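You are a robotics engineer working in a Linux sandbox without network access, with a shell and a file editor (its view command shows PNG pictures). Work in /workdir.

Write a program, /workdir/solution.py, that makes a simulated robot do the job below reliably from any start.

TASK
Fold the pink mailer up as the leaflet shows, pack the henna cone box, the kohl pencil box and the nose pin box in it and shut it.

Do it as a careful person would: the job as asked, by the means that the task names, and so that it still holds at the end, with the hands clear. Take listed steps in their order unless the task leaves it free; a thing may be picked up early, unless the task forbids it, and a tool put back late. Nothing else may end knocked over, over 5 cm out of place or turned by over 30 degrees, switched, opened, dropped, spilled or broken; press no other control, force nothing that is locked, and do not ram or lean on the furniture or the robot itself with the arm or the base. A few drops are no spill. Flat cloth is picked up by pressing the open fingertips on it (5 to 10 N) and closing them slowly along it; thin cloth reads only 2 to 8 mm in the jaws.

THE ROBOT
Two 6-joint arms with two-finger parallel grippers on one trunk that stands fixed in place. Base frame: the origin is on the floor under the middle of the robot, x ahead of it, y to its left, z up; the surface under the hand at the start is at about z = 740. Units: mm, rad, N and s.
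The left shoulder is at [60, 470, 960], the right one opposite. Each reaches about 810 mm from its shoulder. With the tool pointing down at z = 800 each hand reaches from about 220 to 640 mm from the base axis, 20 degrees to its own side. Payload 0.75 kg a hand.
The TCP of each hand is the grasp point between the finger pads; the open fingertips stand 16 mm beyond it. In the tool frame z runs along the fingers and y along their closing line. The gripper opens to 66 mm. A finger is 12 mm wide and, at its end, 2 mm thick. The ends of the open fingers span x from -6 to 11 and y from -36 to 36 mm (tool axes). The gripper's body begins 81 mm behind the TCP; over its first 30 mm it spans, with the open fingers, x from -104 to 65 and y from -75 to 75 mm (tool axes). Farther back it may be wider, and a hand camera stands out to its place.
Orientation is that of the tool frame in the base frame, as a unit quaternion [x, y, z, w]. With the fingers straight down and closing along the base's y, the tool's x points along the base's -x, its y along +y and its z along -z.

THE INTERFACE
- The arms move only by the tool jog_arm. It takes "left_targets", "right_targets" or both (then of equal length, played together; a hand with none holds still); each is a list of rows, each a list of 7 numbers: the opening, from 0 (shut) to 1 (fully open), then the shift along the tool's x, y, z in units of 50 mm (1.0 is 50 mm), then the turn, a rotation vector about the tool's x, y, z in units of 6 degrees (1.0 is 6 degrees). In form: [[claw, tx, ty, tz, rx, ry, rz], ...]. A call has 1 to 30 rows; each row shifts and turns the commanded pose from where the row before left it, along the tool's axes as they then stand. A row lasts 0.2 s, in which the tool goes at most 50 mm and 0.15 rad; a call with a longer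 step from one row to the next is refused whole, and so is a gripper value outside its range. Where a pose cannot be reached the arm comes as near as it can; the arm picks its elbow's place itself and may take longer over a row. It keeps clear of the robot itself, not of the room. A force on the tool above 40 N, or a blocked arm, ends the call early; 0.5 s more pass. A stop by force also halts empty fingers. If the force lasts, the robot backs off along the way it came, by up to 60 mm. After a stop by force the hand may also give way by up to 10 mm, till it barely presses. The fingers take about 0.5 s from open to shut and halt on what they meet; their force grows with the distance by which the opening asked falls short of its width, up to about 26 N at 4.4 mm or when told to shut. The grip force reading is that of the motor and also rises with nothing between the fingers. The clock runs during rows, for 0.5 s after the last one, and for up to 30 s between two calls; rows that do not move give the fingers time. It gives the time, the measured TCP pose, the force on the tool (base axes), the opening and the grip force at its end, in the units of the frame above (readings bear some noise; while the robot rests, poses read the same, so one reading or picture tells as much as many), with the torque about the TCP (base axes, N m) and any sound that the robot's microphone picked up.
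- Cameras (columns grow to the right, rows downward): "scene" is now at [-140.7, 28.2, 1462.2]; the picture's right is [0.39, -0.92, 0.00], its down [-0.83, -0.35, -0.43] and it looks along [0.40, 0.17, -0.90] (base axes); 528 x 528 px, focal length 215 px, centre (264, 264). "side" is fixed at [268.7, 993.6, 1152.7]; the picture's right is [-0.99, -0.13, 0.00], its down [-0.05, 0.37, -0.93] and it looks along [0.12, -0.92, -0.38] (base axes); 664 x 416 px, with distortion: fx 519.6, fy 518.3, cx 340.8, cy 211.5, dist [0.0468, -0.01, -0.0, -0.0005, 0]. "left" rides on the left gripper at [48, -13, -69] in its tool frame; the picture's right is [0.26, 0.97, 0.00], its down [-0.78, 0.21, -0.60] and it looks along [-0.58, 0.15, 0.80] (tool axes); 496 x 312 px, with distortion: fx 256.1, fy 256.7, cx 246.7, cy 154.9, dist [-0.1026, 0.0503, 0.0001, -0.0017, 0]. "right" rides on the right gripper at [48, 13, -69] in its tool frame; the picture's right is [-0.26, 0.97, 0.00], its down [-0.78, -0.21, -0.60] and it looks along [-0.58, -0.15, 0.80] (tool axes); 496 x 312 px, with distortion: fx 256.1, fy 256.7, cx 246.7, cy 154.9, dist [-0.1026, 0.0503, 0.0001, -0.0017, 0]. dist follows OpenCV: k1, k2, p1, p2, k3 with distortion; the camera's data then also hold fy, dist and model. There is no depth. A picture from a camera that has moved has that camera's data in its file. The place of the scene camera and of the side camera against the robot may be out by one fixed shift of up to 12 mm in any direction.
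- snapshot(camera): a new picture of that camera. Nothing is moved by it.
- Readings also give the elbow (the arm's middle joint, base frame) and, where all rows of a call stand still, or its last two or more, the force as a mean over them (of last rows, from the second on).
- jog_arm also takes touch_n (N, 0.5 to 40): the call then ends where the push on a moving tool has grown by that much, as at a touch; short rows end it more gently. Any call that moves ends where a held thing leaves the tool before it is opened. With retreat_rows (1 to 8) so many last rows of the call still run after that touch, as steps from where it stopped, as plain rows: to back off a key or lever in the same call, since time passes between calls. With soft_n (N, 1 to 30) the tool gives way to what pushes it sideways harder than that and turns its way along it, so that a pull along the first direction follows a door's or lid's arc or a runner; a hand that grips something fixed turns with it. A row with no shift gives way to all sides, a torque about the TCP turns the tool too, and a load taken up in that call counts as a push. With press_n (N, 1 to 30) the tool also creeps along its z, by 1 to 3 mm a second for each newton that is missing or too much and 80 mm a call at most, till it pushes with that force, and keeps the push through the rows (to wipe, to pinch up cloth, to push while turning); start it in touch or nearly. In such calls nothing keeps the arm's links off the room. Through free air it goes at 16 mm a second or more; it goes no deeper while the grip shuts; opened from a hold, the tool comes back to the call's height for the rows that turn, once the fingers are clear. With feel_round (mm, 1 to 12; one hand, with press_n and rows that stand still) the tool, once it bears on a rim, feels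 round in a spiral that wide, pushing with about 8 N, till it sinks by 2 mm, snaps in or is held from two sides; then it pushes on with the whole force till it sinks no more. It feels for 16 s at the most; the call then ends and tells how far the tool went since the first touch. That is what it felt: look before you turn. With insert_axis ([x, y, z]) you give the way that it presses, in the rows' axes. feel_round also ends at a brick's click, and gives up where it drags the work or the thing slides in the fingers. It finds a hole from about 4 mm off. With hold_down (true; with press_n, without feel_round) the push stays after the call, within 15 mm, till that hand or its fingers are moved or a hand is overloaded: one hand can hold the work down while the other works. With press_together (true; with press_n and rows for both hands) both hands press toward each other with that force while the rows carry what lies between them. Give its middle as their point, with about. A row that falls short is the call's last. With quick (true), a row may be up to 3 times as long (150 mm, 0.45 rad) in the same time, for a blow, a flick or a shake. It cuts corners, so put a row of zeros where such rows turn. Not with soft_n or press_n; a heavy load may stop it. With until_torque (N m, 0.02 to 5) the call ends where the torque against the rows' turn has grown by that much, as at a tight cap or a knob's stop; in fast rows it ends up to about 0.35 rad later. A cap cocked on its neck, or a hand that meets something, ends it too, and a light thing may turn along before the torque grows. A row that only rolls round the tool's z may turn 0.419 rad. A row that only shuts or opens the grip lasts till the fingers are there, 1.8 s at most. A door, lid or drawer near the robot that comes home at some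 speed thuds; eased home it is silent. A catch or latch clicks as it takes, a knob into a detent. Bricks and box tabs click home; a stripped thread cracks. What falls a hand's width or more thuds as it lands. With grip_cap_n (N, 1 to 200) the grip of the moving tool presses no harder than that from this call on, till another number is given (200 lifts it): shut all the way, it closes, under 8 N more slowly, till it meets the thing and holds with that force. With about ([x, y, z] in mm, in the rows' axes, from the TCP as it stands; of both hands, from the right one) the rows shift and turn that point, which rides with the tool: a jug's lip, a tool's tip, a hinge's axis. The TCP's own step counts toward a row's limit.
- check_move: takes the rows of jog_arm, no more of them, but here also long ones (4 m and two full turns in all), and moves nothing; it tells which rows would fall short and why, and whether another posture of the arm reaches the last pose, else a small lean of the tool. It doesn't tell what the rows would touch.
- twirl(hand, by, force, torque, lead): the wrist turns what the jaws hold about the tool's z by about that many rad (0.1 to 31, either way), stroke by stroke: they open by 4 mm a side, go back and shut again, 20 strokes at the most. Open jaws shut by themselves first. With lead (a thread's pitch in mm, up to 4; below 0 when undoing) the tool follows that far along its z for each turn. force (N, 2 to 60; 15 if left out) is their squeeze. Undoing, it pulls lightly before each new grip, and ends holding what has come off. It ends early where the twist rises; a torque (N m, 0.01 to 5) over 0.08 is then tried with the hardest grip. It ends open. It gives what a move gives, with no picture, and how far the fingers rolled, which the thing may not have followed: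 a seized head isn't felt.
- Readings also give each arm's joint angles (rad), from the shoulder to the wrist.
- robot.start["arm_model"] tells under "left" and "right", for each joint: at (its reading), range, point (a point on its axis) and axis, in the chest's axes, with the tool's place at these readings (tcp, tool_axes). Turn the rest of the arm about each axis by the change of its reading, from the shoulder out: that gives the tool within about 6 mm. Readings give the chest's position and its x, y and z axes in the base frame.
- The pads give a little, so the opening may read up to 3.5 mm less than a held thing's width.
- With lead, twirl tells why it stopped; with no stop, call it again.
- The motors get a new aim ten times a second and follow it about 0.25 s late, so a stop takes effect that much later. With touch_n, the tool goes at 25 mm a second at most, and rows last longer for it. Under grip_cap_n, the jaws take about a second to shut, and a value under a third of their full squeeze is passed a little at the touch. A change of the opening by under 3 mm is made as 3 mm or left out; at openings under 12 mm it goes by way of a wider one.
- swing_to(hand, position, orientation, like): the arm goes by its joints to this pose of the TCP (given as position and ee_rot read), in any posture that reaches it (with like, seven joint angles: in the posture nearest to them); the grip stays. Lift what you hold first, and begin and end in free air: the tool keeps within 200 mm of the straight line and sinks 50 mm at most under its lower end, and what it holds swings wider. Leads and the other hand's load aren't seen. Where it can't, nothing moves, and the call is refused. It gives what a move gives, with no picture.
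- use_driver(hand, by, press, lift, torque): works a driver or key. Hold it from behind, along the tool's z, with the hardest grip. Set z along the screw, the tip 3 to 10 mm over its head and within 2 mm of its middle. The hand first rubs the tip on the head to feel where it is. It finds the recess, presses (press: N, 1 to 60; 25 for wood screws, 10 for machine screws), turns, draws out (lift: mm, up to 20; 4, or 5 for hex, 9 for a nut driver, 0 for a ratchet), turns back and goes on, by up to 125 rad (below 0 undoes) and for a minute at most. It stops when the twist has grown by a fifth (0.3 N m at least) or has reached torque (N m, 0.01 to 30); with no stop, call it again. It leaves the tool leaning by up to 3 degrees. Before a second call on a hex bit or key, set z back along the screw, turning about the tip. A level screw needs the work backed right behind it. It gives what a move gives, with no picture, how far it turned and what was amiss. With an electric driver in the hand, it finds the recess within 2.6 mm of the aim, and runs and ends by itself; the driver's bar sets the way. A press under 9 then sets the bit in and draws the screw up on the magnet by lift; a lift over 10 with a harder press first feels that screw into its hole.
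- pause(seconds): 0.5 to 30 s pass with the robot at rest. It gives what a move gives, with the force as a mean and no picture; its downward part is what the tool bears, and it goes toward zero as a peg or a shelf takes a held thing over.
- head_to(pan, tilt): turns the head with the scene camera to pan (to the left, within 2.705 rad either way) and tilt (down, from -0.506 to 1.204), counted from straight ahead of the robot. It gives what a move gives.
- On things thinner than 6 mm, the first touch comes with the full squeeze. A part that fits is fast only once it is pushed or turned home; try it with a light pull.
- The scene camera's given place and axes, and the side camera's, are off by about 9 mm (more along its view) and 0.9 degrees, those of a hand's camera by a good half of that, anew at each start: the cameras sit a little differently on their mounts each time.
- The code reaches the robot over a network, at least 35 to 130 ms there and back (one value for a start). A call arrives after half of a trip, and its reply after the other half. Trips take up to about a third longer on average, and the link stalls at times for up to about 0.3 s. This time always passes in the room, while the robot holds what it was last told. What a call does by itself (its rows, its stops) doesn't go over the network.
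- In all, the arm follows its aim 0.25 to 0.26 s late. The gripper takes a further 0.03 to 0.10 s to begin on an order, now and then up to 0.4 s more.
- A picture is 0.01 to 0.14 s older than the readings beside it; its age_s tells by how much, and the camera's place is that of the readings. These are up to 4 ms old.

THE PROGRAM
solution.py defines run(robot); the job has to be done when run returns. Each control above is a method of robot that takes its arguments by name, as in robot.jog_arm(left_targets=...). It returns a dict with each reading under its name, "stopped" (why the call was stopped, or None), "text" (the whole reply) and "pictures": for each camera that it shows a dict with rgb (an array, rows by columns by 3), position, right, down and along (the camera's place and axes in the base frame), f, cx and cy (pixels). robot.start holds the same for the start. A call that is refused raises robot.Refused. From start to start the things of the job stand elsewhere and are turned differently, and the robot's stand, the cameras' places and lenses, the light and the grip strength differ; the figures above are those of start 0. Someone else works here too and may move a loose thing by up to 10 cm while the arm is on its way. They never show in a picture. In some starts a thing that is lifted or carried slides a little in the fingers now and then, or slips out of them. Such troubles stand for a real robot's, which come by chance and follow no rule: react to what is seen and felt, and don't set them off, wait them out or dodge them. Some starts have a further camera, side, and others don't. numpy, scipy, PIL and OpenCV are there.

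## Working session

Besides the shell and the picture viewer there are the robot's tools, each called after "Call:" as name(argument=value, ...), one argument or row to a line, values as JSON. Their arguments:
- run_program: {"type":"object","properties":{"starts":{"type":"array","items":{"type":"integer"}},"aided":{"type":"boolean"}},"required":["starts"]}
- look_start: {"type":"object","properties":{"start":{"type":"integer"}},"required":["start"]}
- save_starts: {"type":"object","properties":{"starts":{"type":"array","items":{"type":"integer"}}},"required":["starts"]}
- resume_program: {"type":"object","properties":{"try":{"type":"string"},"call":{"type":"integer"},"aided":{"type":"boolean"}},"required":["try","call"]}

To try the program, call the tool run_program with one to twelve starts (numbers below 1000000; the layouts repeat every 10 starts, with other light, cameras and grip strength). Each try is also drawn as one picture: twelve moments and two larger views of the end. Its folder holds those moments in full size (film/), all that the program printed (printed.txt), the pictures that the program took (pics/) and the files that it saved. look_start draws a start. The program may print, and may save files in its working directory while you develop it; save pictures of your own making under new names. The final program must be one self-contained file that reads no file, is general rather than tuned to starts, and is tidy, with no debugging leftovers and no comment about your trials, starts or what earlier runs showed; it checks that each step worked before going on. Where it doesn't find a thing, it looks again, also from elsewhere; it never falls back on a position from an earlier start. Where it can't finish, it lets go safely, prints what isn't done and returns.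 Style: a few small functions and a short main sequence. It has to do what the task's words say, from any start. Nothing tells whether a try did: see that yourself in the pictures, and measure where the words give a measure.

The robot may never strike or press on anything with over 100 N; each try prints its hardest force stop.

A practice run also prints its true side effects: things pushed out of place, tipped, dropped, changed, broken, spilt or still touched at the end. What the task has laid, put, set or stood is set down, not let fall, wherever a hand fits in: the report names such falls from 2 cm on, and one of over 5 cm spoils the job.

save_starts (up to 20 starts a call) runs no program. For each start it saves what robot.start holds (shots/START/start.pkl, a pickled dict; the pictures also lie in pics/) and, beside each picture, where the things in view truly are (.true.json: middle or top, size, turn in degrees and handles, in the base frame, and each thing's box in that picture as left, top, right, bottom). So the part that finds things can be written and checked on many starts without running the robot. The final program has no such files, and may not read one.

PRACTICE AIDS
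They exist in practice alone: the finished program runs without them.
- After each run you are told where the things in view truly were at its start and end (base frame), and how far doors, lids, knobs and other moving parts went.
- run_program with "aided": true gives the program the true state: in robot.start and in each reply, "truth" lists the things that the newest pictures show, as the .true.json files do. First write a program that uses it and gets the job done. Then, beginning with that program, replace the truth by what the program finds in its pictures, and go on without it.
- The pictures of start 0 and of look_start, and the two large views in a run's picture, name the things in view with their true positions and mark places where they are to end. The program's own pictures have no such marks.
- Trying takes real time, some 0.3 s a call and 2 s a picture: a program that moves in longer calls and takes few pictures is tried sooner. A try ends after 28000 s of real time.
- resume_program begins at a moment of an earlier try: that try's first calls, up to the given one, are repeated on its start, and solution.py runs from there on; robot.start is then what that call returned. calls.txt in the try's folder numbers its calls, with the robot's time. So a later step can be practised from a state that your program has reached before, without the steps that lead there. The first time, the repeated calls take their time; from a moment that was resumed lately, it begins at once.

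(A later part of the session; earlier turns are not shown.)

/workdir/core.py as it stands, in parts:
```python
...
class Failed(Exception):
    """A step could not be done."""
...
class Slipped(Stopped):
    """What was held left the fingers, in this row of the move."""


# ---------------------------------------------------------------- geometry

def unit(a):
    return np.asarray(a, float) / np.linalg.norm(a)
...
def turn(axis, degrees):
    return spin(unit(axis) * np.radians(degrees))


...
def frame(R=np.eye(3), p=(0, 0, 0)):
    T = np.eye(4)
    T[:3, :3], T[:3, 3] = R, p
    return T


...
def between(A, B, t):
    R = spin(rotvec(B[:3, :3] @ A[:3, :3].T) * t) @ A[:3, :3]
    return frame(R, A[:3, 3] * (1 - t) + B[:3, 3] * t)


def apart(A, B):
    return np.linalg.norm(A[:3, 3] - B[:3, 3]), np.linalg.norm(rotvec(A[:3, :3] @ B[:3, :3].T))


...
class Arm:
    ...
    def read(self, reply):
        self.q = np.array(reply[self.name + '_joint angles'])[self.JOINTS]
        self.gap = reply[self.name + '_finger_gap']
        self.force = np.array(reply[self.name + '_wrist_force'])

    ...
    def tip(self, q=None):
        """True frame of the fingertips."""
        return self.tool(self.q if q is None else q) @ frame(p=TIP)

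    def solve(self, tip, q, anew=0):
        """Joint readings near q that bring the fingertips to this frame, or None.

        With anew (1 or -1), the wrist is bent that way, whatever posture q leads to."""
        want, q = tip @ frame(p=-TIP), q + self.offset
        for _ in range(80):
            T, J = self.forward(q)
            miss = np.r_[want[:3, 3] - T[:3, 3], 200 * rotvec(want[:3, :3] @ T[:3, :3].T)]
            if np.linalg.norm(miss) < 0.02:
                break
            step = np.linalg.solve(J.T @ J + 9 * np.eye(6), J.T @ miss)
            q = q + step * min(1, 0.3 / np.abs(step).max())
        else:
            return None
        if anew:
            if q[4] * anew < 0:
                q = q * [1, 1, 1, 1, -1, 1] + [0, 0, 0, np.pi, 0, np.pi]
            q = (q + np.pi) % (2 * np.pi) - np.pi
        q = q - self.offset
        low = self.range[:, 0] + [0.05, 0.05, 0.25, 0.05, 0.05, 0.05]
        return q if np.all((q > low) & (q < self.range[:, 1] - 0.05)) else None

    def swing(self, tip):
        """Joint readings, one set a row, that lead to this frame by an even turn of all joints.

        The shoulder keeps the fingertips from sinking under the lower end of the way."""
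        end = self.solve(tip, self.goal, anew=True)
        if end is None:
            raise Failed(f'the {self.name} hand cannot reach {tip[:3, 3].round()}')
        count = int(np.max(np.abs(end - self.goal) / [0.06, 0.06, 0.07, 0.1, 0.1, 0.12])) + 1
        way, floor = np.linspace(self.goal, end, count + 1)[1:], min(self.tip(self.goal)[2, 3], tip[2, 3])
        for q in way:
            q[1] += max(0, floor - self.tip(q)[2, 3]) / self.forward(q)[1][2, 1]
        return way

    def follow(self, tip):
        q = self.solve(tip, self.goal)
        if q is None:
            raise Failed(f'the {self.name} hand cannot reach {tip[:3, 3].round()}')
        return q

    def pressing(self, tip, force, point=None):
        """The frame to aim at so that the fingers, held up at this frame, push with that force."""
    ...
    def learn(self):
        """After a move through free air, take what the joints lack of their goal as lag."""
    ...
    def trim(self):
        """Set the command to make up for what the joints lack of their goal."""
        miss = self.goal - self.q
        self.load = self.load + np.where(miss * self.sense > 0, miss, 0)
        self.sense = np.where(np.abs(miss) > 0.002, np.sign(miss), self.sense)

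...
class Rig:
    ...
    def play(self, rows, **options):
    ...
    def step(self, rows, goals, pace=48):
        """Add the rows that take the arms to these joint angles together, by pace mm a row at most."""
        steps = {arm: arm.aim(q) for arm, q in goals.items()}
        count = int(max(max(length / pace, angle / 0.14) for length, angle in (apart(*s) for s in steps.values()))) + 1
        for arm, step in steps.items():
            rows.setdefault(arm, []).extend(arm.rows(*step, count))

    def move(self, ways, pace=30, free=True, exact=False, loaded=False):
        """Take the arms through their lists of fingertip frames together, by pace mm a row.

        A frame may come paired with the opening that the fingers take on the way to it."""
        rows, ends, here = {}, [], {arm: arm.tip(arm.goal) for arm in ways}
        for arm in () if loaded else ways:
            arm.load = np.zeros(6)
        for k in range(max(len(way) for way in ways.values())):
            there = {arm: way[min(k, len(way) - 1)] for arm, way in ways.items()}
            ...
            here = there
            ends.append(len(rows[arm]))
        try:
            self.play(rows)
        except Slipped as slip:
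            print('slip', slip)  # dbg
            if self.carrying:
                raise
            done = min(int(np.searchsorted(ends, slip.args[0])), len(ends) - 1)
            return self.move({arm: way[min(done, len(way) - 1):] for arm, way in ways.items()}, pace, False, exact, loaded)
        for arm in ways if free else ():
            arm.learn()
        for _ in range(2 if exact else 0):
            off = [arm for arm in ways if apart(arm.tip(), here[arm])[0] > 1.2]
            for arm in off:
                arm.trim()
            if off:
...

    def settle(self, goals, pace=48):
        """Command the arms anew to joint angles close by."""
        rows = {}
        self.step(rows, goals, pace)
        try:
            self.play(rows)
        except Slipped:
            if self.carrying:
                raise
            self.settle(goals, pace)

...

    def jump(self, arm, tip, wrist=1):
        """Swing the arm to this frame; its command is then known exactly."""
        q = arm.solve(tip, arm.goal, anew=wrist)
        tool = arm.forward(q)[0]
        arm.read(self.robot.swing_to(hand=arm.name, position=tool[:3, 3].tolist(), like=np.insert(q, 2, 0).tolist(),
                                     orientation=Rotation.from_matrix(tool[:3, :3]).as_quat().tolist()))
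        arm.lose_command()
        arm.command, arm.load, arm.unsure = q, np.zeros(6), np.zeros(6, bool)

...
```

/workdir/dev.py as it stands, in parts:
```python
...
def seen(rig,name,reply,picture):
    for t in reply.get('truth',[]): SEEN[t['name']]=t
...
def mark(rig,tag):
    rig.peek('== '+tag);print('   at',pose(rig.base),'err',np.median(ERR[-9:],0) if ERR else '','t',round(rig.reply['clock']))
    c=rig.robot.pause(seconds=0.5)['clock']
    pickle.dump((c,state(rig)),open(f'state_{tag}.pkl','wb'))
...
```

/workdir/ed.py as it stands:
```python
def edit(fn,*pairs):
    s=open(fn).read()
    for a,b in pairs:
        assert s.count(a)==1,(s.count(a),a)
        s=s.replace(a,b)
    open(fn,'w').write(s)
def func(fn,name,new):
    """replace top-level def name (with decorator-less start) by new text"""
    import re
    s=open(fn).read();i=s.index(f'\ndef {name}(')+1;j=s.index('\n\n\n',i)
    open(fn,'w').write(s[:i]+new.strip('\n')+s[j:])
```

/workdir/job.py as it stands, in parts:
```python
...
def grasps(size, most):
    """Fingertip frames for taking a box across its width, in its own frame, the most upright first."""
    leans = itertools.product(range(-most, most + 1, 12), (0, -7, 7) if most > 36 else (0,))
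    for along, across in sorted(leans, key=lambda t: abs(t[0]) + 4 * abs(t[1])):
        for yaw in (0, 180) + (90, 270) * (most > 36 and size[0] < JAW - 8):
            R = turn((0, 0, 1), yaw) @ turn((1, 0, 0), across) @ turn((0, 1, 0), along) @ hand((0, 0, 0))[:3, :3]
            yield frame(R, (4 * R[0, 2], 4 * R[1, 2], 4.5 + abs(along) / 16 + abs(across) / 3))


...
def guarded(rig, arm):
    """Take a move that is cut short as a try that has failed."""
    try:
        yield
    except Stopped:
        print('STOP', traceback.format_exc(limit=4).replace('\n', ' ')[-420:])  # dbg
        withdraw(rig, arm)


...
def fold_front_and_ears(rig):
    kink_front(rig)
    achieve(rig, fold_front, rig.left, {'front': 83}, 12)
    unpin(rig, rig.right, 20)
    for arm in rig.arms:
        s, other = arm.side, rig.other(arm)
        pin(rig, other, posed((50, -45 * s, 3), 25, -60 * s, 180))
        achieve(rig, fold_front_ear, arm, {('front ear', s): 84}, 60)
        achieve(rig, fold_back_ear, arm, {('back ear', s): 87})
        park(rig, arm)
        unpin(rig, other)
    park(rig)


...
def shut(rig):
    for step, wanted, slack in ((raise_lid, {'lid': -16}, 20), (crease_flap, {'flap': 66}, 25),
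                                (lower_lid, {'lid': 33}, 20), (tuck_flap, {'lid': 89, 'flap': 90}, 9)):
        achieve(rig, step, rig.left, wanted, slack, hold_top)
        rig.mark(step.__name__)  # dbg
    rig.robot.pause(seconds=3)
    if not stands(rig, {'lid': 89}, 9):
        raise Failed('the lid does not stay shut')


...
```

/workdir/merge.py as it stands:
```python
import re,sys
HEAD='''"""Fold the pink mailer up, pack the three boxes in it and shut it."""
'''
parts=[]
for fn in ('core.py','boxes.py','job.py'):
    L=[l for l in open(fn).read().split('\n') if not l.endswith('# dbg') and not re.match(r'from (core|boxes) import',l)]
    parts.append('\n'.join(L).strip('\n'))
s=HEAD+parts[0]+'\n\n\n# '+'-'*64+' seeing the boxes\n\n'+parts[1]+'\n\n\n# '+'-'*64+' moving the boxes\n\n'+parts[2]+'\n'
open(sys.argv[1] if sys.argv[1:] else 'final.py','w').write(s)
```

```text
truly, at the start (base frame, mm): pink mailer middle [330.0, 42.0, 741.0], turned -94.0 degrees; henna cone box middle [614.0, 385.0, 749.0], turned -178.0 degrees; pink mailer inside top [334.0, 42.0, 743.0], turned -94.0 degrees; kohl pencil box middle [559.0, -178.0, 748.0], turned -93.0 degrees; nose pin box middle [668.0, -114.0, 749.0], turned 90.0 degrees; pink mailer right inner wall middle [317.0, -156.0, 741.0], turned to 0.0 degrees (shut 90.0, open 0.0); pink mailer left wall top middle [341.0, 207.0, 741.0], turned to 0.0 degrees (shut 90.0, open 0.0); pink mailer left outer wall middle [339.0, 172.0, 741.0], turned to -0.0 degrees (shut 90.0, open 0.0); pink mailer right wall top middle [320.0, -122.0, 741.0], turned to 0.0 degrees (shut 90.0, open 0.0); pink mailer left back ear middle [424.0, 157.0, 741.0], turned to 0.0 degrees (shut 90.0, open 0.0); pink mailer left inner wall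 middle [343.0, 241.0, 741.0], turned to 0.0 degrees (shut 90.0, open 0.0); pink mailer right outer wall middle [322.0, -87.0, 741.0], turned to -0.0 degrees (shut 90.0, open 0.0); pink mailer right back ear middle [409.0, -83.0, 741.0], turned to 0.0 degrees (shut 90.0, open 0.0); pink mailer right front ear middle [236.0, -72.0, 741.0], turned to -0.0 degrees (shut 90.0, open 0.0); pink mailer left front ear middle [252.0, 168.0, 741.0], turned to -0.0 degrees (shut 90.0, open 0.0); pink mailer left lid wing middle [512.0, 141.0, 741.0], turned to 0.0 degrees (shut 90.0, open 0.0)
truly, at the end (base frame, mm): pink mailer left wall top middle [360.0, 116.0, 804.0], turned to 90.9 degrees (shut 90.0, open 0.0); pink mailer right wall top middle [360.0, -74.0, 804.0], turned to 92.9 degrees (shut 90.0, open 0.0); scrap tray middle [423.0, -320.0, 751.0], turned -90.0 degrees; pink mailer left outer wall middle [360.0, 119.0, 773.0], turned to 89.6 degrees (shut 90.0, open 0.0); pink mailer left lid wing middle [361.0, 108.0, 779.0], turned to 89.8 degrees (shut 90.0, open 0.0); pink mailer left inner wall middle [360.0, 112.0, 773.0], turned to 88.4 degrees (shut 90.0, open 0.0); pink mailer right outer wall middle [360.0, -78.0, 773.0], turned to 89.6 degrees (shut 90.0, open 0.0); pink mailer right lid wing middle [361.0, -66.0, 779.0], turned to 91.5 degrees (shut 90.0, open 0.0); pink mailer right inner wall middle [360.0, -71.0, 773.0], turned to 86.4 degrees (shut 90.0, open 0.0); pink mailer lid middle [361.0, 21.0, 802.0], turned to 91.3 degrees (shut 90.0, open 0.0); pierced copper dome middle [542.0, -350.0, 769.0], turned 90.0 degrees; pink mailer front wall middle [303.0, 21.0, 773.0], turned to 89.3 degrees (shut 90.0, open 0.0); pink mailer tuck flap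 middle [306.0, 21.0, 772.0], turned to 88.3 degrees (shut 90.0, open 0.0); pink mailer back wall middle [416.0, 21.0, 773.0], turned to 91.1 degrees (shut 90.0, open 0.0); clay guard ring middle [543.0, -450.0, 749.0], turned 90.0 degrees; incense burner middle [423.0, -550.0, 771.0], turned -90.0 degrees
truly, parts that move: pink mailer right inner wall turns from 90 (shut) to 0 (open) degrees: 0 at the start, 0 to 138.2 on the way, 86.4 at the end; pink mailer left wall top turns from 90 (shut) to 0 (open) degrees: 0 at the start, -3.8 to 93.8 on the way, 90.9 at the end; pink mailer left outer wall turns from 90 (shut) to 0 (open) degrees: -0 at the start, -0 to 91.9 on the way, 89.6 at the end; pink mailer right wall top turns from 90 (shut) to 0 (open) degrees: 0 at the start, -3.7 to 95 on the way, 92.9 at the end; pink mailer left back ear turns from 90 (shut) to 0 (open) degrees: 0 at the start, 0 to 156.6 on the way, 89.5 at the end; pink mailer left inner wall turns from 90 (shut) to 0 (open) degrees: 0 at the start, -0.1 to 138.2 on the way, 88.4 at the end; pink mailer right outer wall turns from 90 (shut) to 0 (open) degrees: -0 at the start, -0 to 90.5 on the way, 89.6 at the end; pink mailer right back ear turns from 90 (shut) to 0 (open) degrees: 0 at the start, 0 to 158.6 on the way, 89.5 at the end
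The mailer is folded, packed and shut.

start 57: the program ran to its end; ended at 2129 s after 1249 calls; force stops 0; side effects: none; picture: runs/087_start57/film.png
truly, at the start (base frame, mm): pink mailer middle [291.0, 118.0, 741.0], turned -97.0 degrees; henna cone box middle [363.0, 471.0, 749.0], turned -127.0 degrees; pink mailer inside top [295.0, 117.0, 743.0], turned -97.0 degrees; kohl pencil box middle [346.0, -159.0, 748.0], turned -115.0 degrees; nose pin box middle [580.0, -182.0, 749.0], turned -66.0 degrees; pink mailer left back ear middle [392.0, 226.0, 741.0], turned to 0.0 degrees (shut 90.0, open 0.0); pink mailer left wall top middle [311.0, 281.0, 741.0], turned to 0.0 degrees (shut 90.0, open 0.0); pink mailer left inner wall middle [315.0, 315.0, 741.0], turned to 0.0 degrees (shut 90.0, open 0.0); pink mailer left outer wall middle [307.0, 247.0, 741.0], turned to -0.0 degrees (shut 90.0, open 0.0); pink mailer left lid wing middle [478.0, 206.0, 741.0], turned to 0.0 degrees (shut 90.0, open 0.0); pink mailer right outer wall middle [275.0, -11.0, 741.0], turned to -0.0 degrees (shut 90.0, open 0.0); pink mailer right wall top middle [271.0, -46.0, 741.0], turned to 0.0 degrees (shut 90.0, open 0.0); pink mailer right inner wall middle [267.0, -80.0, 741.0], turned to 0.0 degrees (shut 90.0, open 0.0); pink mailer right back ear middle [363.0, -12.0, 741.0], turned to 0.0 degrees (shut 90.0, open 0.0); pink mailer back wall middle [379.0, 107.0, 741.0], turned to -0.0 degrees (shut 90.0, open 0.0); pink mailer left front ear middle [220.0, 247.0, 741.0], turned to -0.0 degrees (shut 90.0, open 0.0)
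truly, at the end (base frame, mm): scrap tray middle [373.0, -320.0, 751.0], turned -90.0 degrees; pink mailer left wall top middle [381.0, 113.0, 804.0], turned to 91.5 degrees (shut 90.0, open 0.0); pink mailer right wall top middle [380.0, -78.0, 804.0], turned to 93.1 degrees (shut 90.0, open 0.0); pink mailer left outer wall middle [381.0, 116.0, 773.0], turned to 89.6 degrees (shut 90.0, open 0.0); pink mailer left lid wing middle [382.0, 105.0, 779.0], turned to 89.2 degrees (shut 90.0, open 0.0); pink mailer right outer wall middle [380.0, -81.0, 773.0], turned to 89.6 degrees (shut 90.0, open 0.0); pink mailer left inner wall middle [381.0, 109.0, 773.0], turned to 87.9 degrees (shut 90.0, open 0.0); pink mailer right lid wing middle [381.0, -69.0, 779.0], turned to 90.5 degrees (shut 90.0, open 0.0); pink mailer right inner wall middle [380.0, -74.0, 773.0], turned to 86.2 degrees (shut 90.0, open 0.0); pierced copper dome middle [493.0, -350.0, 769.0], turned 90.0 degrees; pink mailer lid middle [381.0, 18.0, 802.0], turned to 91.2 degrees (shut 90.0, open 0.0); pink mailer front wall middle [323.0, 18.0, 773.0], turned to 89.2 degrees (shut 90.0, open 0.0); pink mailer tuck flap middle [326.0, 18.0, 772.0], turned to 88.4 degrees (shut 90.0, open 0.0); clay guard ring middle [493.0, -450.0, 749.0], turned 90.0 degrees; pink mailer back wall middle [436.0, 17.0, 773.0], turned to 91.1 degrees (shut 90.0, open 0.0); incense burner middle [373.0, -550.0, 771.0], turned -90.0 degrees
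truly, parts that move: pink mailer left back ear turns from 90 (shut) to 0 (open) degrees: 0 at the start, 0 to 155.6 on the way, 89.5 at the end; pink mailer left wall top turns from 90 (shut) to 0 (open) degrees: 0 at the start, 0 to 94.2 on the way, 91.5 at the end; pink mailer left inner wall turns from 90 (shut) to 0 (open) degrees: 0 at the start, 0 to 133.7 on the way, 87.9 at the end; pink mailer left outer wall turns from 90 (shut) to 0 (open) degrees: -0 at the start, -0 to 92 on the way, 89.6 at the end; pink mailer left lid wing turns from 90 (shut) to 0 (open) degrees: 0 at the start, 0 to 156.9 on the way, 89.2 at the end; pink mailer right outer wall turns from 90 (shut) to 0 (open) degrees: -0 at the start, -0 to 90.5 on the way, 89.6 at the end; pink mailer right wall top turns from 90 (shut) to 0 (open) degrees: 0 at the start, -3.5 to 95.1 on the way, 93.1 at the end; pink mailer right inner wall turns from 90 (shut) to 0 (open) degrees: 0 at the start, 0 to 137.7 on the way, 86.2 at the end
The mailer is folded, packed and shut.

start 58: the program ran to its end; ended at 1896 s after 1123 calls; force stops 0; side effects: none; picture: runs/087_start58/film.png
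truly, at the start (base frame, mm): pink mailer middle [354.0, 17.0, 741.0], turned -116.0 degrees; henna cone box middle [606.0, 277.0, 749.0], turned -106.0 degrees; pink mailer inside top [358.0, 15.0, 743.0], turned -116.0 degrees; kohl pencil box middle [584.0, -280.0, 748.0], turned -86.0 degrees; nose pin box middle [356.0, -233.0, 749.0], turned -170.0 degrees; pink mailer left outer wall middle [412.0, 134.0, 741.0], turned to -0.0 degrees (shut 90.0, open 0.0); pink mailer left wall top middle [427.0, 165.0, 741.0], turned to 0.0 degrees (shut 90.0, open 0.0); pink mailer left front ear middle [329.0, 163.0, 741.0], turned to -0.0 degrees (shut 90.0, open 0.0); pink mailer left inner wall middle [442.0, 196.0, 741.0], turned to 0.0 degrees (shut 90.0, open 0.0); pink mailer left back ear middle [485.0, 86.0, 741.0], turned to 0.0 degrees (shut 90.0, open 0.0); pink mailer front wall middle [275.0, 56.0, 741.0], turned to 0.0 degrees (shut 90.0, open 0.0); pink mailer back wall middle [433.0, -22.0, 741.0], turned to -0.0 degrees (shut 90.0, open 0.0); pink mailer left lid wing middle [560.0, 39.0, 741.0], turned to 0.0 degrees (shut 90.0, open 0.0); pink mailer right wall top middle [281.0, -131.0, 741.0], turned to 0.0 degrees (shut 90.0, open 0.0); pink mailer right outer wall middle [297.0, -100.0, 741.0], turned to -0.0 degrees (shut 90.0, open 0.0); pink mailer right inner wall middle [266.0, -162.0, 741.0], turned to 0.0 degrees (shut 90.0, open 0.0)
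truly, at the end (base frame, mm): pink mailer middle [372.0, 27.0, 741.0], turned -90.0 degrees; henna cone box middle [380.0, 28.0, 752.0], turned -90.0 degrees; pink mailer inside top [376.0, 27.0, 743.0], turned -90.0 degrees; kohl pencil box middle [380.0, 26.0, 769.0], turned 90.0 degrees; nose pin box middle [355.0, -327.0, 749.0], turned 180.0 degrees; pink mailer front wall middle [314.0, 27.0, 773.0], turned to 88.9 degrees (shut 90.0, open 0.0); pink mailer back wall middle [428.0, 26.0, 773.0], turned to 89.4 degrees (shut 90.0, open 0.0); pink mailer right inner wall middle [371.0, -65.0, 773.0], turned to 87.8 degrees (shut 90.0, open 0.0); pink mailer right wall top middle [371.0, -69.0, 804.0], turned to 91.5 degrees (shut 90.0, open 0.0); pink mailer right outer wall middle [371.0, -72.0, 773.0], turned to 89.6 degrees (shut 90.0, open 0.0); pink mailer right front ear middle [339.0, -68.0, 772.0], turned to 89.5 degrees (shut 90.0, open 0.0); pink mailer right back ear middle [403.0, -69.0, 772.0], turned to 89.5 degrees (shut 90.0, open 0.0); pink mailer left inner wall middle [372.0, 118.0, 773.0], turned to 88.2 degrees (shut 90.0, open 0.0); pink mailer left wall top middle [372.0, 122.0, 804.0], turned to 91.1 degrees (shut 90.0, open 0.0); pink mailer left outer wall middle [372.0, 125.0, 773.0], turned to 89.6 degrees (shut 90.0, open 0.0); pink mailer lid middle [475.0, 26.0, 834.0], turned to -57.3 degrees (shut 90.0, open 0.0)
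truly, parts that move: pink mailer left outer wall turns from 90 (shut) to 0 (open) degrees: -0 at the start, -0 to 90.5 on the way, 89.6 at the end; pink mailer left wall top turns from 90 (shut) to 0 (open) degrees: 0 at the start, -3.8 to 94.3 on the way, 91.1 at the end; pink mailer left front ear turns from 90 (shut) to 0 (open) degrees: -0 at the start, -20.2 to 144.2 on the way, 89.5 at the end; pink mailer left inner wall turns from 90 (shut) to 0 (open) degrees: 0 at the start, -0.1 to 140 on the way, 88.2 at the end; pink mailer left back ear turns from 90 (shut) to 0 (open) degrees: 0 at the start, 0 to 157.5 on the way, 89.5 at the end; pink mailer front wall turns from 90 (shut) to 0 (open) degrees: 0 at the start, 0 to 143.7 on the way, 88.9 at the end; pink mailer back wall turns from 90 (shut) to 0 (open) degrees: -0 at the start, -0 to 89.8 on the way, 89.4 at the end; pink mailer left lid wing turns from 90 (shut) to 0 (open) degrees: 0 at the start, -0.3 to 159 on the way, 90.2 at the end
Stopped: the right hand cannot reach [382.  32. 866.]. Not done: packing the boxes, shutting the lid.

start 59: the program ran to its end; ended at 1941 s after 1187 calls; force stops 0; side effects: none; picture: runs/087_start59/film.png
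truly, at the start (base frame, mm): pink mailer middle [297.0, 85.0, 741.0], turned -77.0 degrees; henna cone box middle [440.0, 471.0, 749.0], turned -11.0 degrees; pink mailer inside top [301.0, 86.0, 743.0], turned -77.0 degrees; kohl pencil box middle [581.0, -69.0, 748.0], turned 104.0 degrees; nose pin box middle [451.0, -139.0, 749.0], turned -161.0 degrees; pink mailer right wall top middle [334.0, -76.0, 741.0], turned to 0.0 degrees (shut 90.0, open 0.0); pink mailer right outer wall middle [326.0, -42.0, 741.0], turned to -0.0 degrees (shut 90.0, open 0.0); pink mailer right inner wall middle [341.0, -109.0, 741.0], turned to 0.0 degrees (shut 90.0, open 0.0); pink mailer right back ear middle [408.0, -13.0, 741.0], turned to 0.0 degrees (shut 90.0, open 0.0); pink mailer right front ear middle [239.0, -51.0, 741.0], turned to -0.0 degrees (shut 90.0, open 0.0); pink mailer right lid wing middle [492.0, 16.0, 741.0], turned to 0.0 degrees (shut 90.0, open 0.0); pink mailer back wall middle [383.0, 104.0, 741.0], turned to -0.0 degrees (shut 90.0, open 0.0); pink mailer front wall middle [212.0, 66.0, 741.0], turned to 0.0 degrees (shut 90.0, open 0.0); pink mailer left lid wing middle [444.0, 231.0, 741.0], turned to 0.0 degrees (shut 90.0, open 0.0); pink mailer left back ear middle [355.0, 221.0, 741.0], turned to 0.0 degrees (shut 90.0, open 0.0); pink mailer lid middle [468.0, 123.0, 741.0], turned to -0.0 degrees (shut 90.0, open 0.0)
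truly, at the end (base frame, mm): pink mailer left wall top middle [363.0, 114.0, 804.0], turned to 91.5 degrees (shut 90.0, open 0.0); scrap tray middle [373.0, -320.0, 751.0], turned -90.0 degrees; pink mailer right wall top middle [366.0, -76.0, 804.0], turned to 91.8 degrees (shut 90.0, open 0.0); pink mailer left outer wall middle [363.0, 118.0, 773.0], turned to 89.6 degrees (shut 90.0, open 0.0); pink mailer left lid wing middle [365.0, 107.0, 779.0], turned to 89.0 degrees (shut 90.0, open 0.0); pink mailer left inner wall middle [363.0, 111.0, 773.0], turned to 87.8 degrees (shut 90.0, open 0.0); pink mailer right outer wall middle [366.0, -79.0, 773.0], turned to 89.6 degrees (shut 90.0, open 0.0); pink mailer right lid wing middle [366.0, -68.0, 779.0], turned to 90.4 degrees (shut 90.0, open 0.0); pink mailer right inner wall middle [366.0, -72.0, 773.0], turned to 87.5 degrees (shut 90.0, open 0.0); pierced copper dome middle [493.0, -350.0, 769.0], turned 90.0 degrees; pink mailer lid middle [365.0, 19.0, 802.0], turned to 91.3 degrees (shut 90.0, open 0.0); pink mailer front wall middle [308.0, 19.0, 773.0], turned to 89.3 degrees (shut 90.0, open 0.0); pink mailer tuck flap middle [311.0, 19.0, 772.0], turned to 88.3 degrees (shut 90.0, open 0.0); clay guard ring middle [493.0, -450.0, 749.0], turned 90.0 degrees; pink mailer back wall middle [420.0, 20.0, 773.0], turned to 91.1 degrees (shut 90.0, open 0.0); incense burner middle [373.0, -550.0, 771.0], turned -90.0 degrees
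truly, parts that move: pink mailer right wall top turns from 90 (shut) to 0 (open) degrees: 0 at the start, -5.1 to 94.6 on the way, 91.8 at the end; pink mailer right outer wall turns from 90 (shut) to 0 (open) degrees: -0 at the start, -0 to 90.5 on the way, 89.6 at the end; pink mailer right inner wall turns from 90 (shut) to 0 (open) degrees: 0 at the start, 0 to 139.7 on the way, 87.5 at the end; pink mailer right back ear turns from 90 (shut) to 0 (open) degrees: 0 at the start, 0 to 153 on the way, 89.5 at the end; pink mailer right front ear turns from 90 (shut) to 0 (open) degrees: -0 at the start, -16.1 to 143.7 on the way, 89.5 at the end; pink mailer right lid wing turns from 90 (shut) to 0 (open) degrees: 0 at the start, 0 to 156.9 on the way, 90.4 at the end; pink mailer back wall turns from 90 (shut) to 0 (open) degrees: -0 at the start, -0 to 91.2 on the way, 91.1 at the end; pink mailer front wall turns from 90 (shut) to 0 (open) degrees: 0 at the start, 0 to 142.2 on the way, 89.3 at the end
The mailer is folded, packed and shut.
```

```bash
cd /workdir; grep -A22 "^Stopped" runs/087_start58/log.txt | grep "line"; tail -14 runs/087_start58/trace.txt | cut -c1-110; grep -h "^STOP\|LOC\|JUMP" runs/087*/log.txt | cut -c1-110; grep "out of reach\|force on the tool" runs/087*/trace.txt | cut -c14-200; for s in runs/087*; do echo -n "${s: -2}: "; grep "^meas" $s/log.txt | awk '{printf "%s %s/%s; ", $3,$4,($5=="None"?"-":int($5))} END {print ""}'; done | sed 's#/-;#;#g'
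```

```text
  File "/workdir/job.py", line 220, in pack_box
  File "/workdir/job.py", line 203, in put_in
  File "/workdir/job.py", line 110, in set_down
  File "/workdir/core.py", line 322, in move
  File "/workdir/core.py", line 190, in follow
1878.1 pack_box.put_in:199 r -47 255 218 F4,-3,-1 g66 | -25 -235 102 F4,3,-2 g27 |   
1881.2 pack_box.put_in:200 r -47 255 218 F4,-3,-1 g66 | -15 -3 107 F-3,-5,-0 g27 |   
1883.5 pack_box.put_in:202 r -45 255 218 F4,-3,0 g66 | -3 1 80 F-6,-8,0 g27 |   
1884.3 pack_box.put_in:202 r -45 255 218 F4,-3,1 g66 | 4 4 79 F-6,-8,-1 g27 |   
1885.1 pack_box.put_in:202 r -45 255 218 F4,-2,1 g66 | 3 -0 80 F-2,-4,0 g27 |   
1887.0 put_in.set_down:106 r -45 255 218 F4,-3,2 g66 | -2 -1 33 F2,3,1 g27 |   
1887.8 put_in.set_down:106 r -45 255 218 F4,-3,0 g66 | -4 -2 29 F-5,-9,0 g27 |   
1888.6 put_in.set_down:106 r -45 255 218 F4,-3,-1 g66 | 0 -1 35 F-6,-9,-0 g27 |   
1890.0 put_in.set_down:107 r -45 255 218 F4,-2,0 g66 | -1 -3 22 F3,3,8 g27 |   
1891.4 put_in.set_down:109 r -45 255 218 F3,-3,1 g66 | -3 -3 21 F3,7,10 g36 |   
1892.7 withdraw:120 l -45 255 218 F4,-3,-0 g66 | -3 -3 21 F3,7,10 g36 |   
1893.5 withdraw:121 l -47 255 225 F0,0,-4 g66 | -3 -3 21 F3,7,10 g36 |   
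1895.0 withdraw:120 r -47 255 225 F0,-1,-2 g66 | -1 -3 21 F-0,-2,0 g66 |   
1896.2 withdraw:121 r -47 255 225 F1,1,-4 g66 | -6 -9 27 F5,9,-2 g66 |   
LOC 92 shut.stands [ 2.8  0.1 -0.2]
STOP                ~~~~~~~~^^^^^^^^^^^^^^^^^^^^^^^^^^^^^^^^^^^^^^   File "/workdir/core.py", line 356, in pus
STOP  plan[0], np.linalg.inv(mailer) @ plan[1])     ~~~~~~^^^^^^^^^^^^^^^^^^^^^^^^^^^^^^^^^^^^^^^^^^^^^^^^^^^^
LOC 10 lay_out [-2.7 -1.7 -0.5]
LOC 11 fold_front_and_ears.kink_front.pin.approach [-2.  -2.6 -0.4]
STOP (rig, arm, name, box, plan[0], np.linalg.inv(mailer) @ plan[1])     ~~~~~~^^^^^^^^^^^^^^^^^^^^^^^^^^^^^^^
t48/trace.txt:2283.3 shut.tuck_flap:884 l -32 -26 86 F-1,0,1 g41 | -2 -95 70 F0,0,-1 g66 | STOP stopped in row 2 (right hand): the force on the tool passed its limit   
44: front 83/82; Lfe 81/84; Lbe 91/89; Rfe 82/85; Rbe 89/86; Lo 48/49; Li 65/66; front 86/83; back 88/89; lid -59/-60; Ro 47; Ri 62/67; Lo 88/89; Ro 90/89; back 89; front 89/89; Lw 91/91; Rw 92/90; lid -14; flap 68/66; lid 31/31; lid 93/91; flap 86/88; lid 94/91; 
45: front 89/81; Lfe 85/83; Lbe 89/88; Rfe 85/83; Rbe 89/87; Lo 48/48; Li 64/64; front 86/82; back 86/87; lid -60/-61; Ro 47/48; Ri 62/63; Lo 89/89; Ro 89/89; back 89; front 89; Lw 91/90; Rw 92/91; lid -17; flap 74; lid 29; lid 91/91; flap 87/88; lid 91/91; 
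48: front 89/79; Lfe 85/84; Lbe 91/89; Rfe 82/84; Rbe 88/86; Lo 49/50; Li 64/65; front 86/82; back 85/85; lid -59/-58; Ro 49/49; Ri 60/65; Lo 89/89; Ro 89/89; back 89; front 90/90; Lw 93/91; Rw 91/90; lid -17; flap 78/64; lid 33/32; lid 70/69; flap 99/102; lid 93/91; flap 86/88; lid 92/91; 
50: front 86/80; Lfe 84/81; Lbe 90/88; Rfe 85/84; Rbe 89/87; Lo 49/49; Li 64/65; front 84/82; back 87/87; lid -59/-58; Ro 48; Ri 61/66; Lo 89/89; Ro 88/89; back 89; front 90; Lw 90/88; Rw 92/90; lid -15; flap 80/62; lid 33; lid 93/91; flap 86/88; lid 92/91; 
51: front 89/81; Lfe 82/82; Lbe 88/87; Rfe 84/83; Rbe 90/87; Lo 47/47; Li 64/64; front 86/82; back 87/87; lid -59/-59; Ro 48; Ri 62/63; Lo 88/89; Ro 90/89; back 89/89; front 90/89; Lw 90/90; Rw 91/91; lid -16; flap 79; lid 32/31; lid 109/91; flap 90/88; lid 94/91; flap 86/88; lid 93/91; 
53: front 80/82; Lfe 84/83; Lbe 93/92; Rfe 85/81; Rbe 90/87; Lo 47/48; Li 65/67; front 87/83; back 89/89; lid -59/-60; Ro 51; Ri 59/60; Lo 90/89; Ro 89/89; back 89/89; front 88/89; Lw 91/90; Rw 91/91; lid -17; flap 76/65; lid 30/32; lid 92/91; flap 86/88; lid 92/91; 
54: front 87/80; Lfe 85/85; Lbe 89/86; Rfe 85/83; Rbe 89/88; Lo 45/46; Li 66/65; front 86/82; back 88/87; lid -59/-59; Ro 47; Ri 62/66; Lo 88/89; Ro 90/89; back 89; front 89/89; Lw 90/90; Rw 94/91; lid -14; flap 78/62; lid 34/32; lid 95/91; flap 86/88; lid 97/91; 
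55: front 88/81; Lfe 84/83; Lbe 94/91; Rfe 82/82; Rbe 92/90; Lo 48/48; Li 63/65; front 86/83; back 87/88; lid -56/-56; Ro 49; Ri 60/63; Lo 89/89; Ro 89/89; back 89; front 90; Lw 92/91; Rw 89/87; lid -20; flap 77; lid 32/32; lid 86/91; flap 89/88; lid 92/91; 
56: front 88/82; Lfe 85/83; Lbe 88/86; Rfe 84/82; Rbe 87/85; Lo 49/49; Li 63/65; front 87/82; back 87/87; lid -60/-61; Ro 48; Ri 61/64; Lo 89/89; Ro 89/89; back 89; front 90; Lw 92/90; Rw 92/91; lid -22; flap 76; lid 32/31; lid 91/91; flap 86/88; lid 91/91; 
57: front 83/82; Lfe 85/82; Lbe 92/91; Rfe 83/82; Rbe 89/88; Lo 49/49; Li 65/64; front 86/82; back 88/88; lid -59/-60; Ro 49/49; Ri 61/66; Lo 88/89; Ro 90/89; back 89; front 90/89; Lw 89/89; Rw 92/90; lid -20; flap 67/65; lid 33/32; lid 84/91; flap 91/88; lid 83/91; 
58: front 96/82; front 98/81; front 85/81; Lfe 82/83; Lbe 94/91; Rfe 81/83; Rbe 93/89; Lo 49/49; Li 65/66; front 87/85; back 87/87; lid -59/-60; Ro 49/50; Ri 63/65; Lo 89/89; Ro 88/89; back 90; front 90/89; Lw 93/90; Rw 92/91; 
59: front 83/79; Lfe 86/83; Lbe 90/89; Rfe 86/82; Rbe 89/88; Lo 48/49; Li 65/65; front 85/82; back 86/86; lid -57/-57; Ro 49; Ri 62/66; Lo 89/89; Ro 89/89; back 89; front 90; Lw 91/89; Rw 91/90; lid -16; flap 75; lid 32; lid 93/91; flap 86/88; lid 89/91; 
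```

```bash
cd /workdir && grep -l "plan\[0\]" runs/087*/log.txt; for f in $(grep -l "^STOP.*plan\[0\]" runs/087*/log.txt); do d=$(dirname $f); grep -B2 -A4 "\(take\|put_in\|set_down\).*STOP" $d/trace.txt | cut -c1-135; grep -B3 -A6 "^STOP.*plan\[0\]" $f | grep "^box\|^grip" | cut -c1-100; done; grep -B5 -A3 "force on the tool" runs/087_start48/trace.txt | cut -c1-110; grep -h "tuck_flap:8[89]" runs/087*/trace.txt | awk '{split($13,a,","); if (a[3]>30) printf "%s ", a[3]} END {print ""}'; grep -h "^top 9" runs/087*/log.txt | awk '{printf "%s ", $NF} END {print ""}' | tr -d ']'
```

```text
runs/087_start51/log.txt
runs/087_start54/log.txt
runs/087_start58/log.txt
box henna [596.7 387.   57.1] err [-0.3 -2. ] 1 tilt 0
grip 63.1 [ 0.  0. -1.]
box henna [597.8 387.1  57. ] err [ 0.8 -1.9] 1 tilt 0
1473.7 put_in.take:94 l 205 319 2 F-0,0,2 g66 | -36 -270 221 F3,2,0 g66 |   
1477.0 put_in.take:95 l 204 318 0 F-4,-0,5 g40 | -36 -270 221 F3,2,0 g66 |   
1480.1 put_in.take:98 l 207 318 84 F3,-1,1 g7 | -36 -270 221 F0,-0,0 g66 | STOP stopped in row 7 (left hand): the held thing left the t
1482.0 put_in.take:98 r 207 318 84 F1,-1,0 g0 | -36 -270 220 F4,2,2 g66 |   
1483.4 guarded.withdraw:120 l 207 318 84 F2,-2,0 g12 | -36 -270 220 F3,2,0 g66 |   
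1485.0 guarded.withdraw:121 l 207 317 118 F-1,1,-3 g12 | -36 -270 220 F4,2,0 g66 |   
1490.7 pack.pack_box:210 lr -27 272 222 F4,-2,2 g12 | -36 -270 220 F4,2,1 g66 |   
grip 39.9 [ 0.  0. -1.]
box henna [569.2 336.5 116.3] err [0.2 1.5] 2 tilt 0
grip 39.3 [ 0.  0. -1.]
box henna [356.4  21.3  92.9] err [-3.6  7.3] 4 tilt 0
2277.7 shut.tuck_flap:884 l -18 -25 110 F-1,-4,2 g41 | -3 -94 71 F2,2,26 g66 |   
2278.7 shut.tuck_flap:884 l -23 -25 105 F1,-5,1 g41 | -3 -94 71 F-1,0,32 g66 |   
2280.2 shut.tuck_flap:884 l -27 -25 99 F-2,-2,3 g41 | -3 -94 71 F-1,1,30 g66 |   
2281.2 shut.tuck_flap:884 l -27 -25 98 F-3,1,4 g41 | -3 -94 71 F-0,1,30 g66 |   
2282.3 shut.tuck_flap:884 l -30 -25 87 F-1,-1,4 g41 | -3 -94 71 F-0,1,30 g66 |   
2283.3 shut.tuck_flap:884 l -32 -26 86 F-1,0,1 g41 | -2 -95 70 F0,0,-1 g66 | STOP stopped in row 2 (right hand
2285.0 shut.tuck_flap:884 r -31 -25 86 F-0,1,-0 g41 | -5 -95 69 F0,-4,28 g66 |   
2286.4 guarded.withdraw:120 l -30 -25 86 F1,-2,0 g66 | -5 -95 69 F-1,-4,28 g66 |   
2287.9 guarded.withdraw:121 l -28 -21 116 F-0,0,-4 g66 | -5 -95 69 F0,-5,29 g66 |   
32 
25.9 24.4 25.8 26.2 26.1 1.3 28.3 26.1 25.9 1.2 32.4  0.4  29.7 26.1 27.6 1.7 22.5  29.2  20.9  24.6 24.5 25.1 24.5 25.6 23.8 25.7  23.6 26.9 27.1 25.2 23.2 22.6 21.7 22.2 18.4 23.7 24.9 24.5 24.9 24.8 25.6 24.2 24.4 27.3 24.8 24.6  25.4 
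```

```bash
cd /workdir && cat > e88.py <<'EOF'
from ed import *
edit('core.py',
('''    """What was held left the fingers, in this row of the move."""
''','''    """What was held left the fingers, in this row of the move."""

    def __init__(self, row):
        super().__init__('what was held left the fingers')
        self.row = row
'''),
('np.searchsorted(ends, slip.args[0])','np.searchsorted(ends, slip.row)'),
('''    def follow(self, tip):
        q = self.solve(tip, self.goal)
        if q is None:
            raise Failed(f'the {self.name} hand cannot reach {tip[:3, 3].round()}')
        return q

''',''),
('''    def swing(self, tip):
''','''    def follow(self, tip, anew=0):
        """The next joint readings for this frame; at the end of its reach the hand leans a little to get there."""
        axis = np.cross(self.pivots[1] - tip[:3, 3], tip[:3, 2])
        for degrees in (0, 1, 2, 4, 7):
            q = self.solve(frame(turn(axis, degrees) @ tip[:3, :3], tip[:3, 3]), self.goal, anew)
            if q is not None:
                return q
        raise Failed(f'the {self.name} hand cannot reach {tip[:3, 3].round()}')

    def swing(self, tip):
'''),
('''        end = self.solve(tip, self.goal, anew=True)
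        if end is None:
            raise Failed(f'the {self.name} hand cannot reach {tip[:3, 3].round()}')
''','''        end = self.follow(tip, anew=True)
'''),
('''        With anew (1 or -1), the wrist is bent that way, whatever posture q leads to."""''','''        With anew, the wrist is bent its usual way, whatever posture q leads to."""'''),
('def solve(self, tip, q, anew=0)','def solve(self, tip, q, anew=False)'),
('def follow(self, tip, anew=0)','def follow(self, tip, anew=False)'),
('if q[4] * anew < 0:','if q[4] < 0:'),
('def jump(self, arm, tip, wrist=1):','def jump(self, arm, tip):'),
('q = arm.solve(tip, arm.goal, anew=wrist)','q = arm.follow(tip, anew=True)'))
s=open('core.py').read()
i=s.index('    def move(self, ways');j=s.index('    def settle(')
s=s[:i]+'''    def plan(self, ways, pace):
        """The rows that take the arms through their ways together, and how many lead to each frame."""
        rows, ends, here = {}, [], {arm: arm.tip(arm.goal) for arm in ways}
        for k in range(max(len(way) for way in ways.values())):
            there = {arm: way[min(k, len(way) - 1)] for arm, way in ways.items()}
            for arm in ways:
                if isinstance(there[arm], tuple):
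                    there[arm], arm.opening = there[arm]
            spans = [apart(here[arm], there[arm]) for arm in ways]
            count = int(max(max(length / pace, angle / min(0.1, pace / 100)) for length, angle in spans)) + 1
            for t in np.arange(1, count + 1) / count:
                self.step(rows, {arm: arm.follow(between(here[arm], there[arm], t)) for arm in ways}, min(48, 1.5 * pace))
            here = there
            ends.append(len(rows[arm]))
        return rows, ends

    def move(self, ways, pace=30, free=True, exact=False, loaded=False):
        """Take the arms through their lists of fingertip frames together, by pace mm a row.

        A frame may come paired with the opening that the fingers take on the way to it."""
        before = {arm: dict(vars(arm)) for arm in ways}
        for arm in () if loaded else ways:
            arm.load = np.zeros(6)
        try:
            rows, ends = self.plan(ways, pace)
        except Failed:
            for arm in ways:
                vars(arm).update(before[arm])
            raise
        goals = {arm: arm.goal for arm in ways}
        try:
            self.play(rows)
        except Slipped as slip:
            print('slip', slip.row)  # dbg
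            if self.carrying:
                raise
            done = min(int(np.searchsorted(ends, slip.row)), len(ends) - 1)
            return self.move({arm: way[min(done, len(way) - 1):] for arm, way in ways.items()}, pace, False, exact, loaded)
        for arm in ways if free else ():
            arm.learn()
        for _ in range(2 if exact else 0):
            off = [arm for arm in ways if apart(arm.tip(), arm.tip(goals[arm]))[0] > 1.2]
            for arm in off:
                arm.trim()
            if off:
                self.settle({arm: goals[arm] for arm in off})

'''+s[j:]
open('core.py','w').write(s)
edit('job.py',
("{'front': 83}, 12)","{'front': 83})"),
("{'lid': 89, 'flap': 90}, 9)","{'lid': 91, 'flap': 90}, 12)"),("{'lid': 89}, 9)","{'lid': 91}, 12)"),
("4.5 + abs(along) / 16","5.5 + abs(along) / 20"),
('''    except Stopped:
        print('STOP',''','''    except Stopped as stop:
        print(f'The {arm.name} hand lets go to try again: {stop}')
        print('STOP','''))
EOF
python e88.py; python dry.py; python merge.py; python - <<'EOF'
import ast,builtins
src=open('/workdir/final.py').read();t=ast.parse(src)
defs=[n.name for n in ast.walk(t) if isinstance(n,(ast.FunctionDef,ast.ClassDef))]
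names={n.id for n in ast.walk(t) if isinstance(n,ast.Name)}|{n.attr for n in ast.walk(t) if isinstance(n,ast.Attribute)}
print('unused',[d for d in defs if d not in names])
top=[n.name for n in t.body if isinstance(n,ast.FunctionDef)];print('dups',{d for d in top if top.count(d)>1})
bound={n.id for n in ast.walk(t) if isinstance(n,ast.Name) and isinstance(n.ctx,ast.Store)}|set(defs)|{a.arg for n in ast.walk(t) if isinstance(n,ast.arguments) for a in n.args+[x for x in (n.vararg,n.kwarg) if x]}|set(dir(builtins))
print('unbound',{n.id for n in ast.walk(t) if isinstance(n,ast.Name)}-bound)
print([ (i+1,len(l)) for i,l in enumerate(src.split('\n')) if len(l)>125]);print([w for w in ('peek','mark(','seen(','dbg','traceback','truth',"'side'") if w in src])
EOF
sed -n 1,36p final.py
```

```text
kink
pinF
front
pinR
pinL
straighten
raise_back
bend
square -++:0.75
fold_front_earL
fold_back_earL
crease_sideL
close+latchL
wingL-60
wingL-44
fold_front_earR
fold_back_earR
crease_sideR
close+latchR
wingR-60
wingR-44
raise_lid
crease_flap ---:0.75 +--:0.25 ++-:0.5
lower_lid
tuck_flap
unused []
dups set()
unbound {'itertools', 'trouble', 'cv2', 'least_squares', 'contextlib', 'np', 'Rotation', 'stop', 'map_coordinates', 'slip', 're'}
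[(632, 127), (1720, 127)]
[]
"""Fold the pink mailer up, pack the three boxes in it and shut it."""
import contextlib
import itertools
import re

import cv2
import numpy as np
from scipy.ndimage import map_coordinates
from scipy.optimize import least_squares
from scipy.spatial.transform import Rotation

TABLE = 740.0
CARD = 3.0
JAW = 66.0
TIP = np.array([3.7, 0.0, 16.0])        # middle of the fingertips in the tool frame
HAND_CORNERS = [(x, s * y, z) for x, y, z in ((20, 76, -89), (-20, 76, -89), (61, 25, -87), (61, 25, -110),
                                              (-119, 22, -112), (-119, 22, -155)) for s in (1, -1)]
SIDE = {'left': 1, 'right': -1}


class Failed(Exception):
    """A step could not be done."""


class Stopped(Failed):
    """A move was cut short."""


class Slipped(Stopped):
    """What was held left the fingers, in this row of the move."""

    def __init__(self, row):
        super().__init__('what was held left the fingers')
        self.row = row
```

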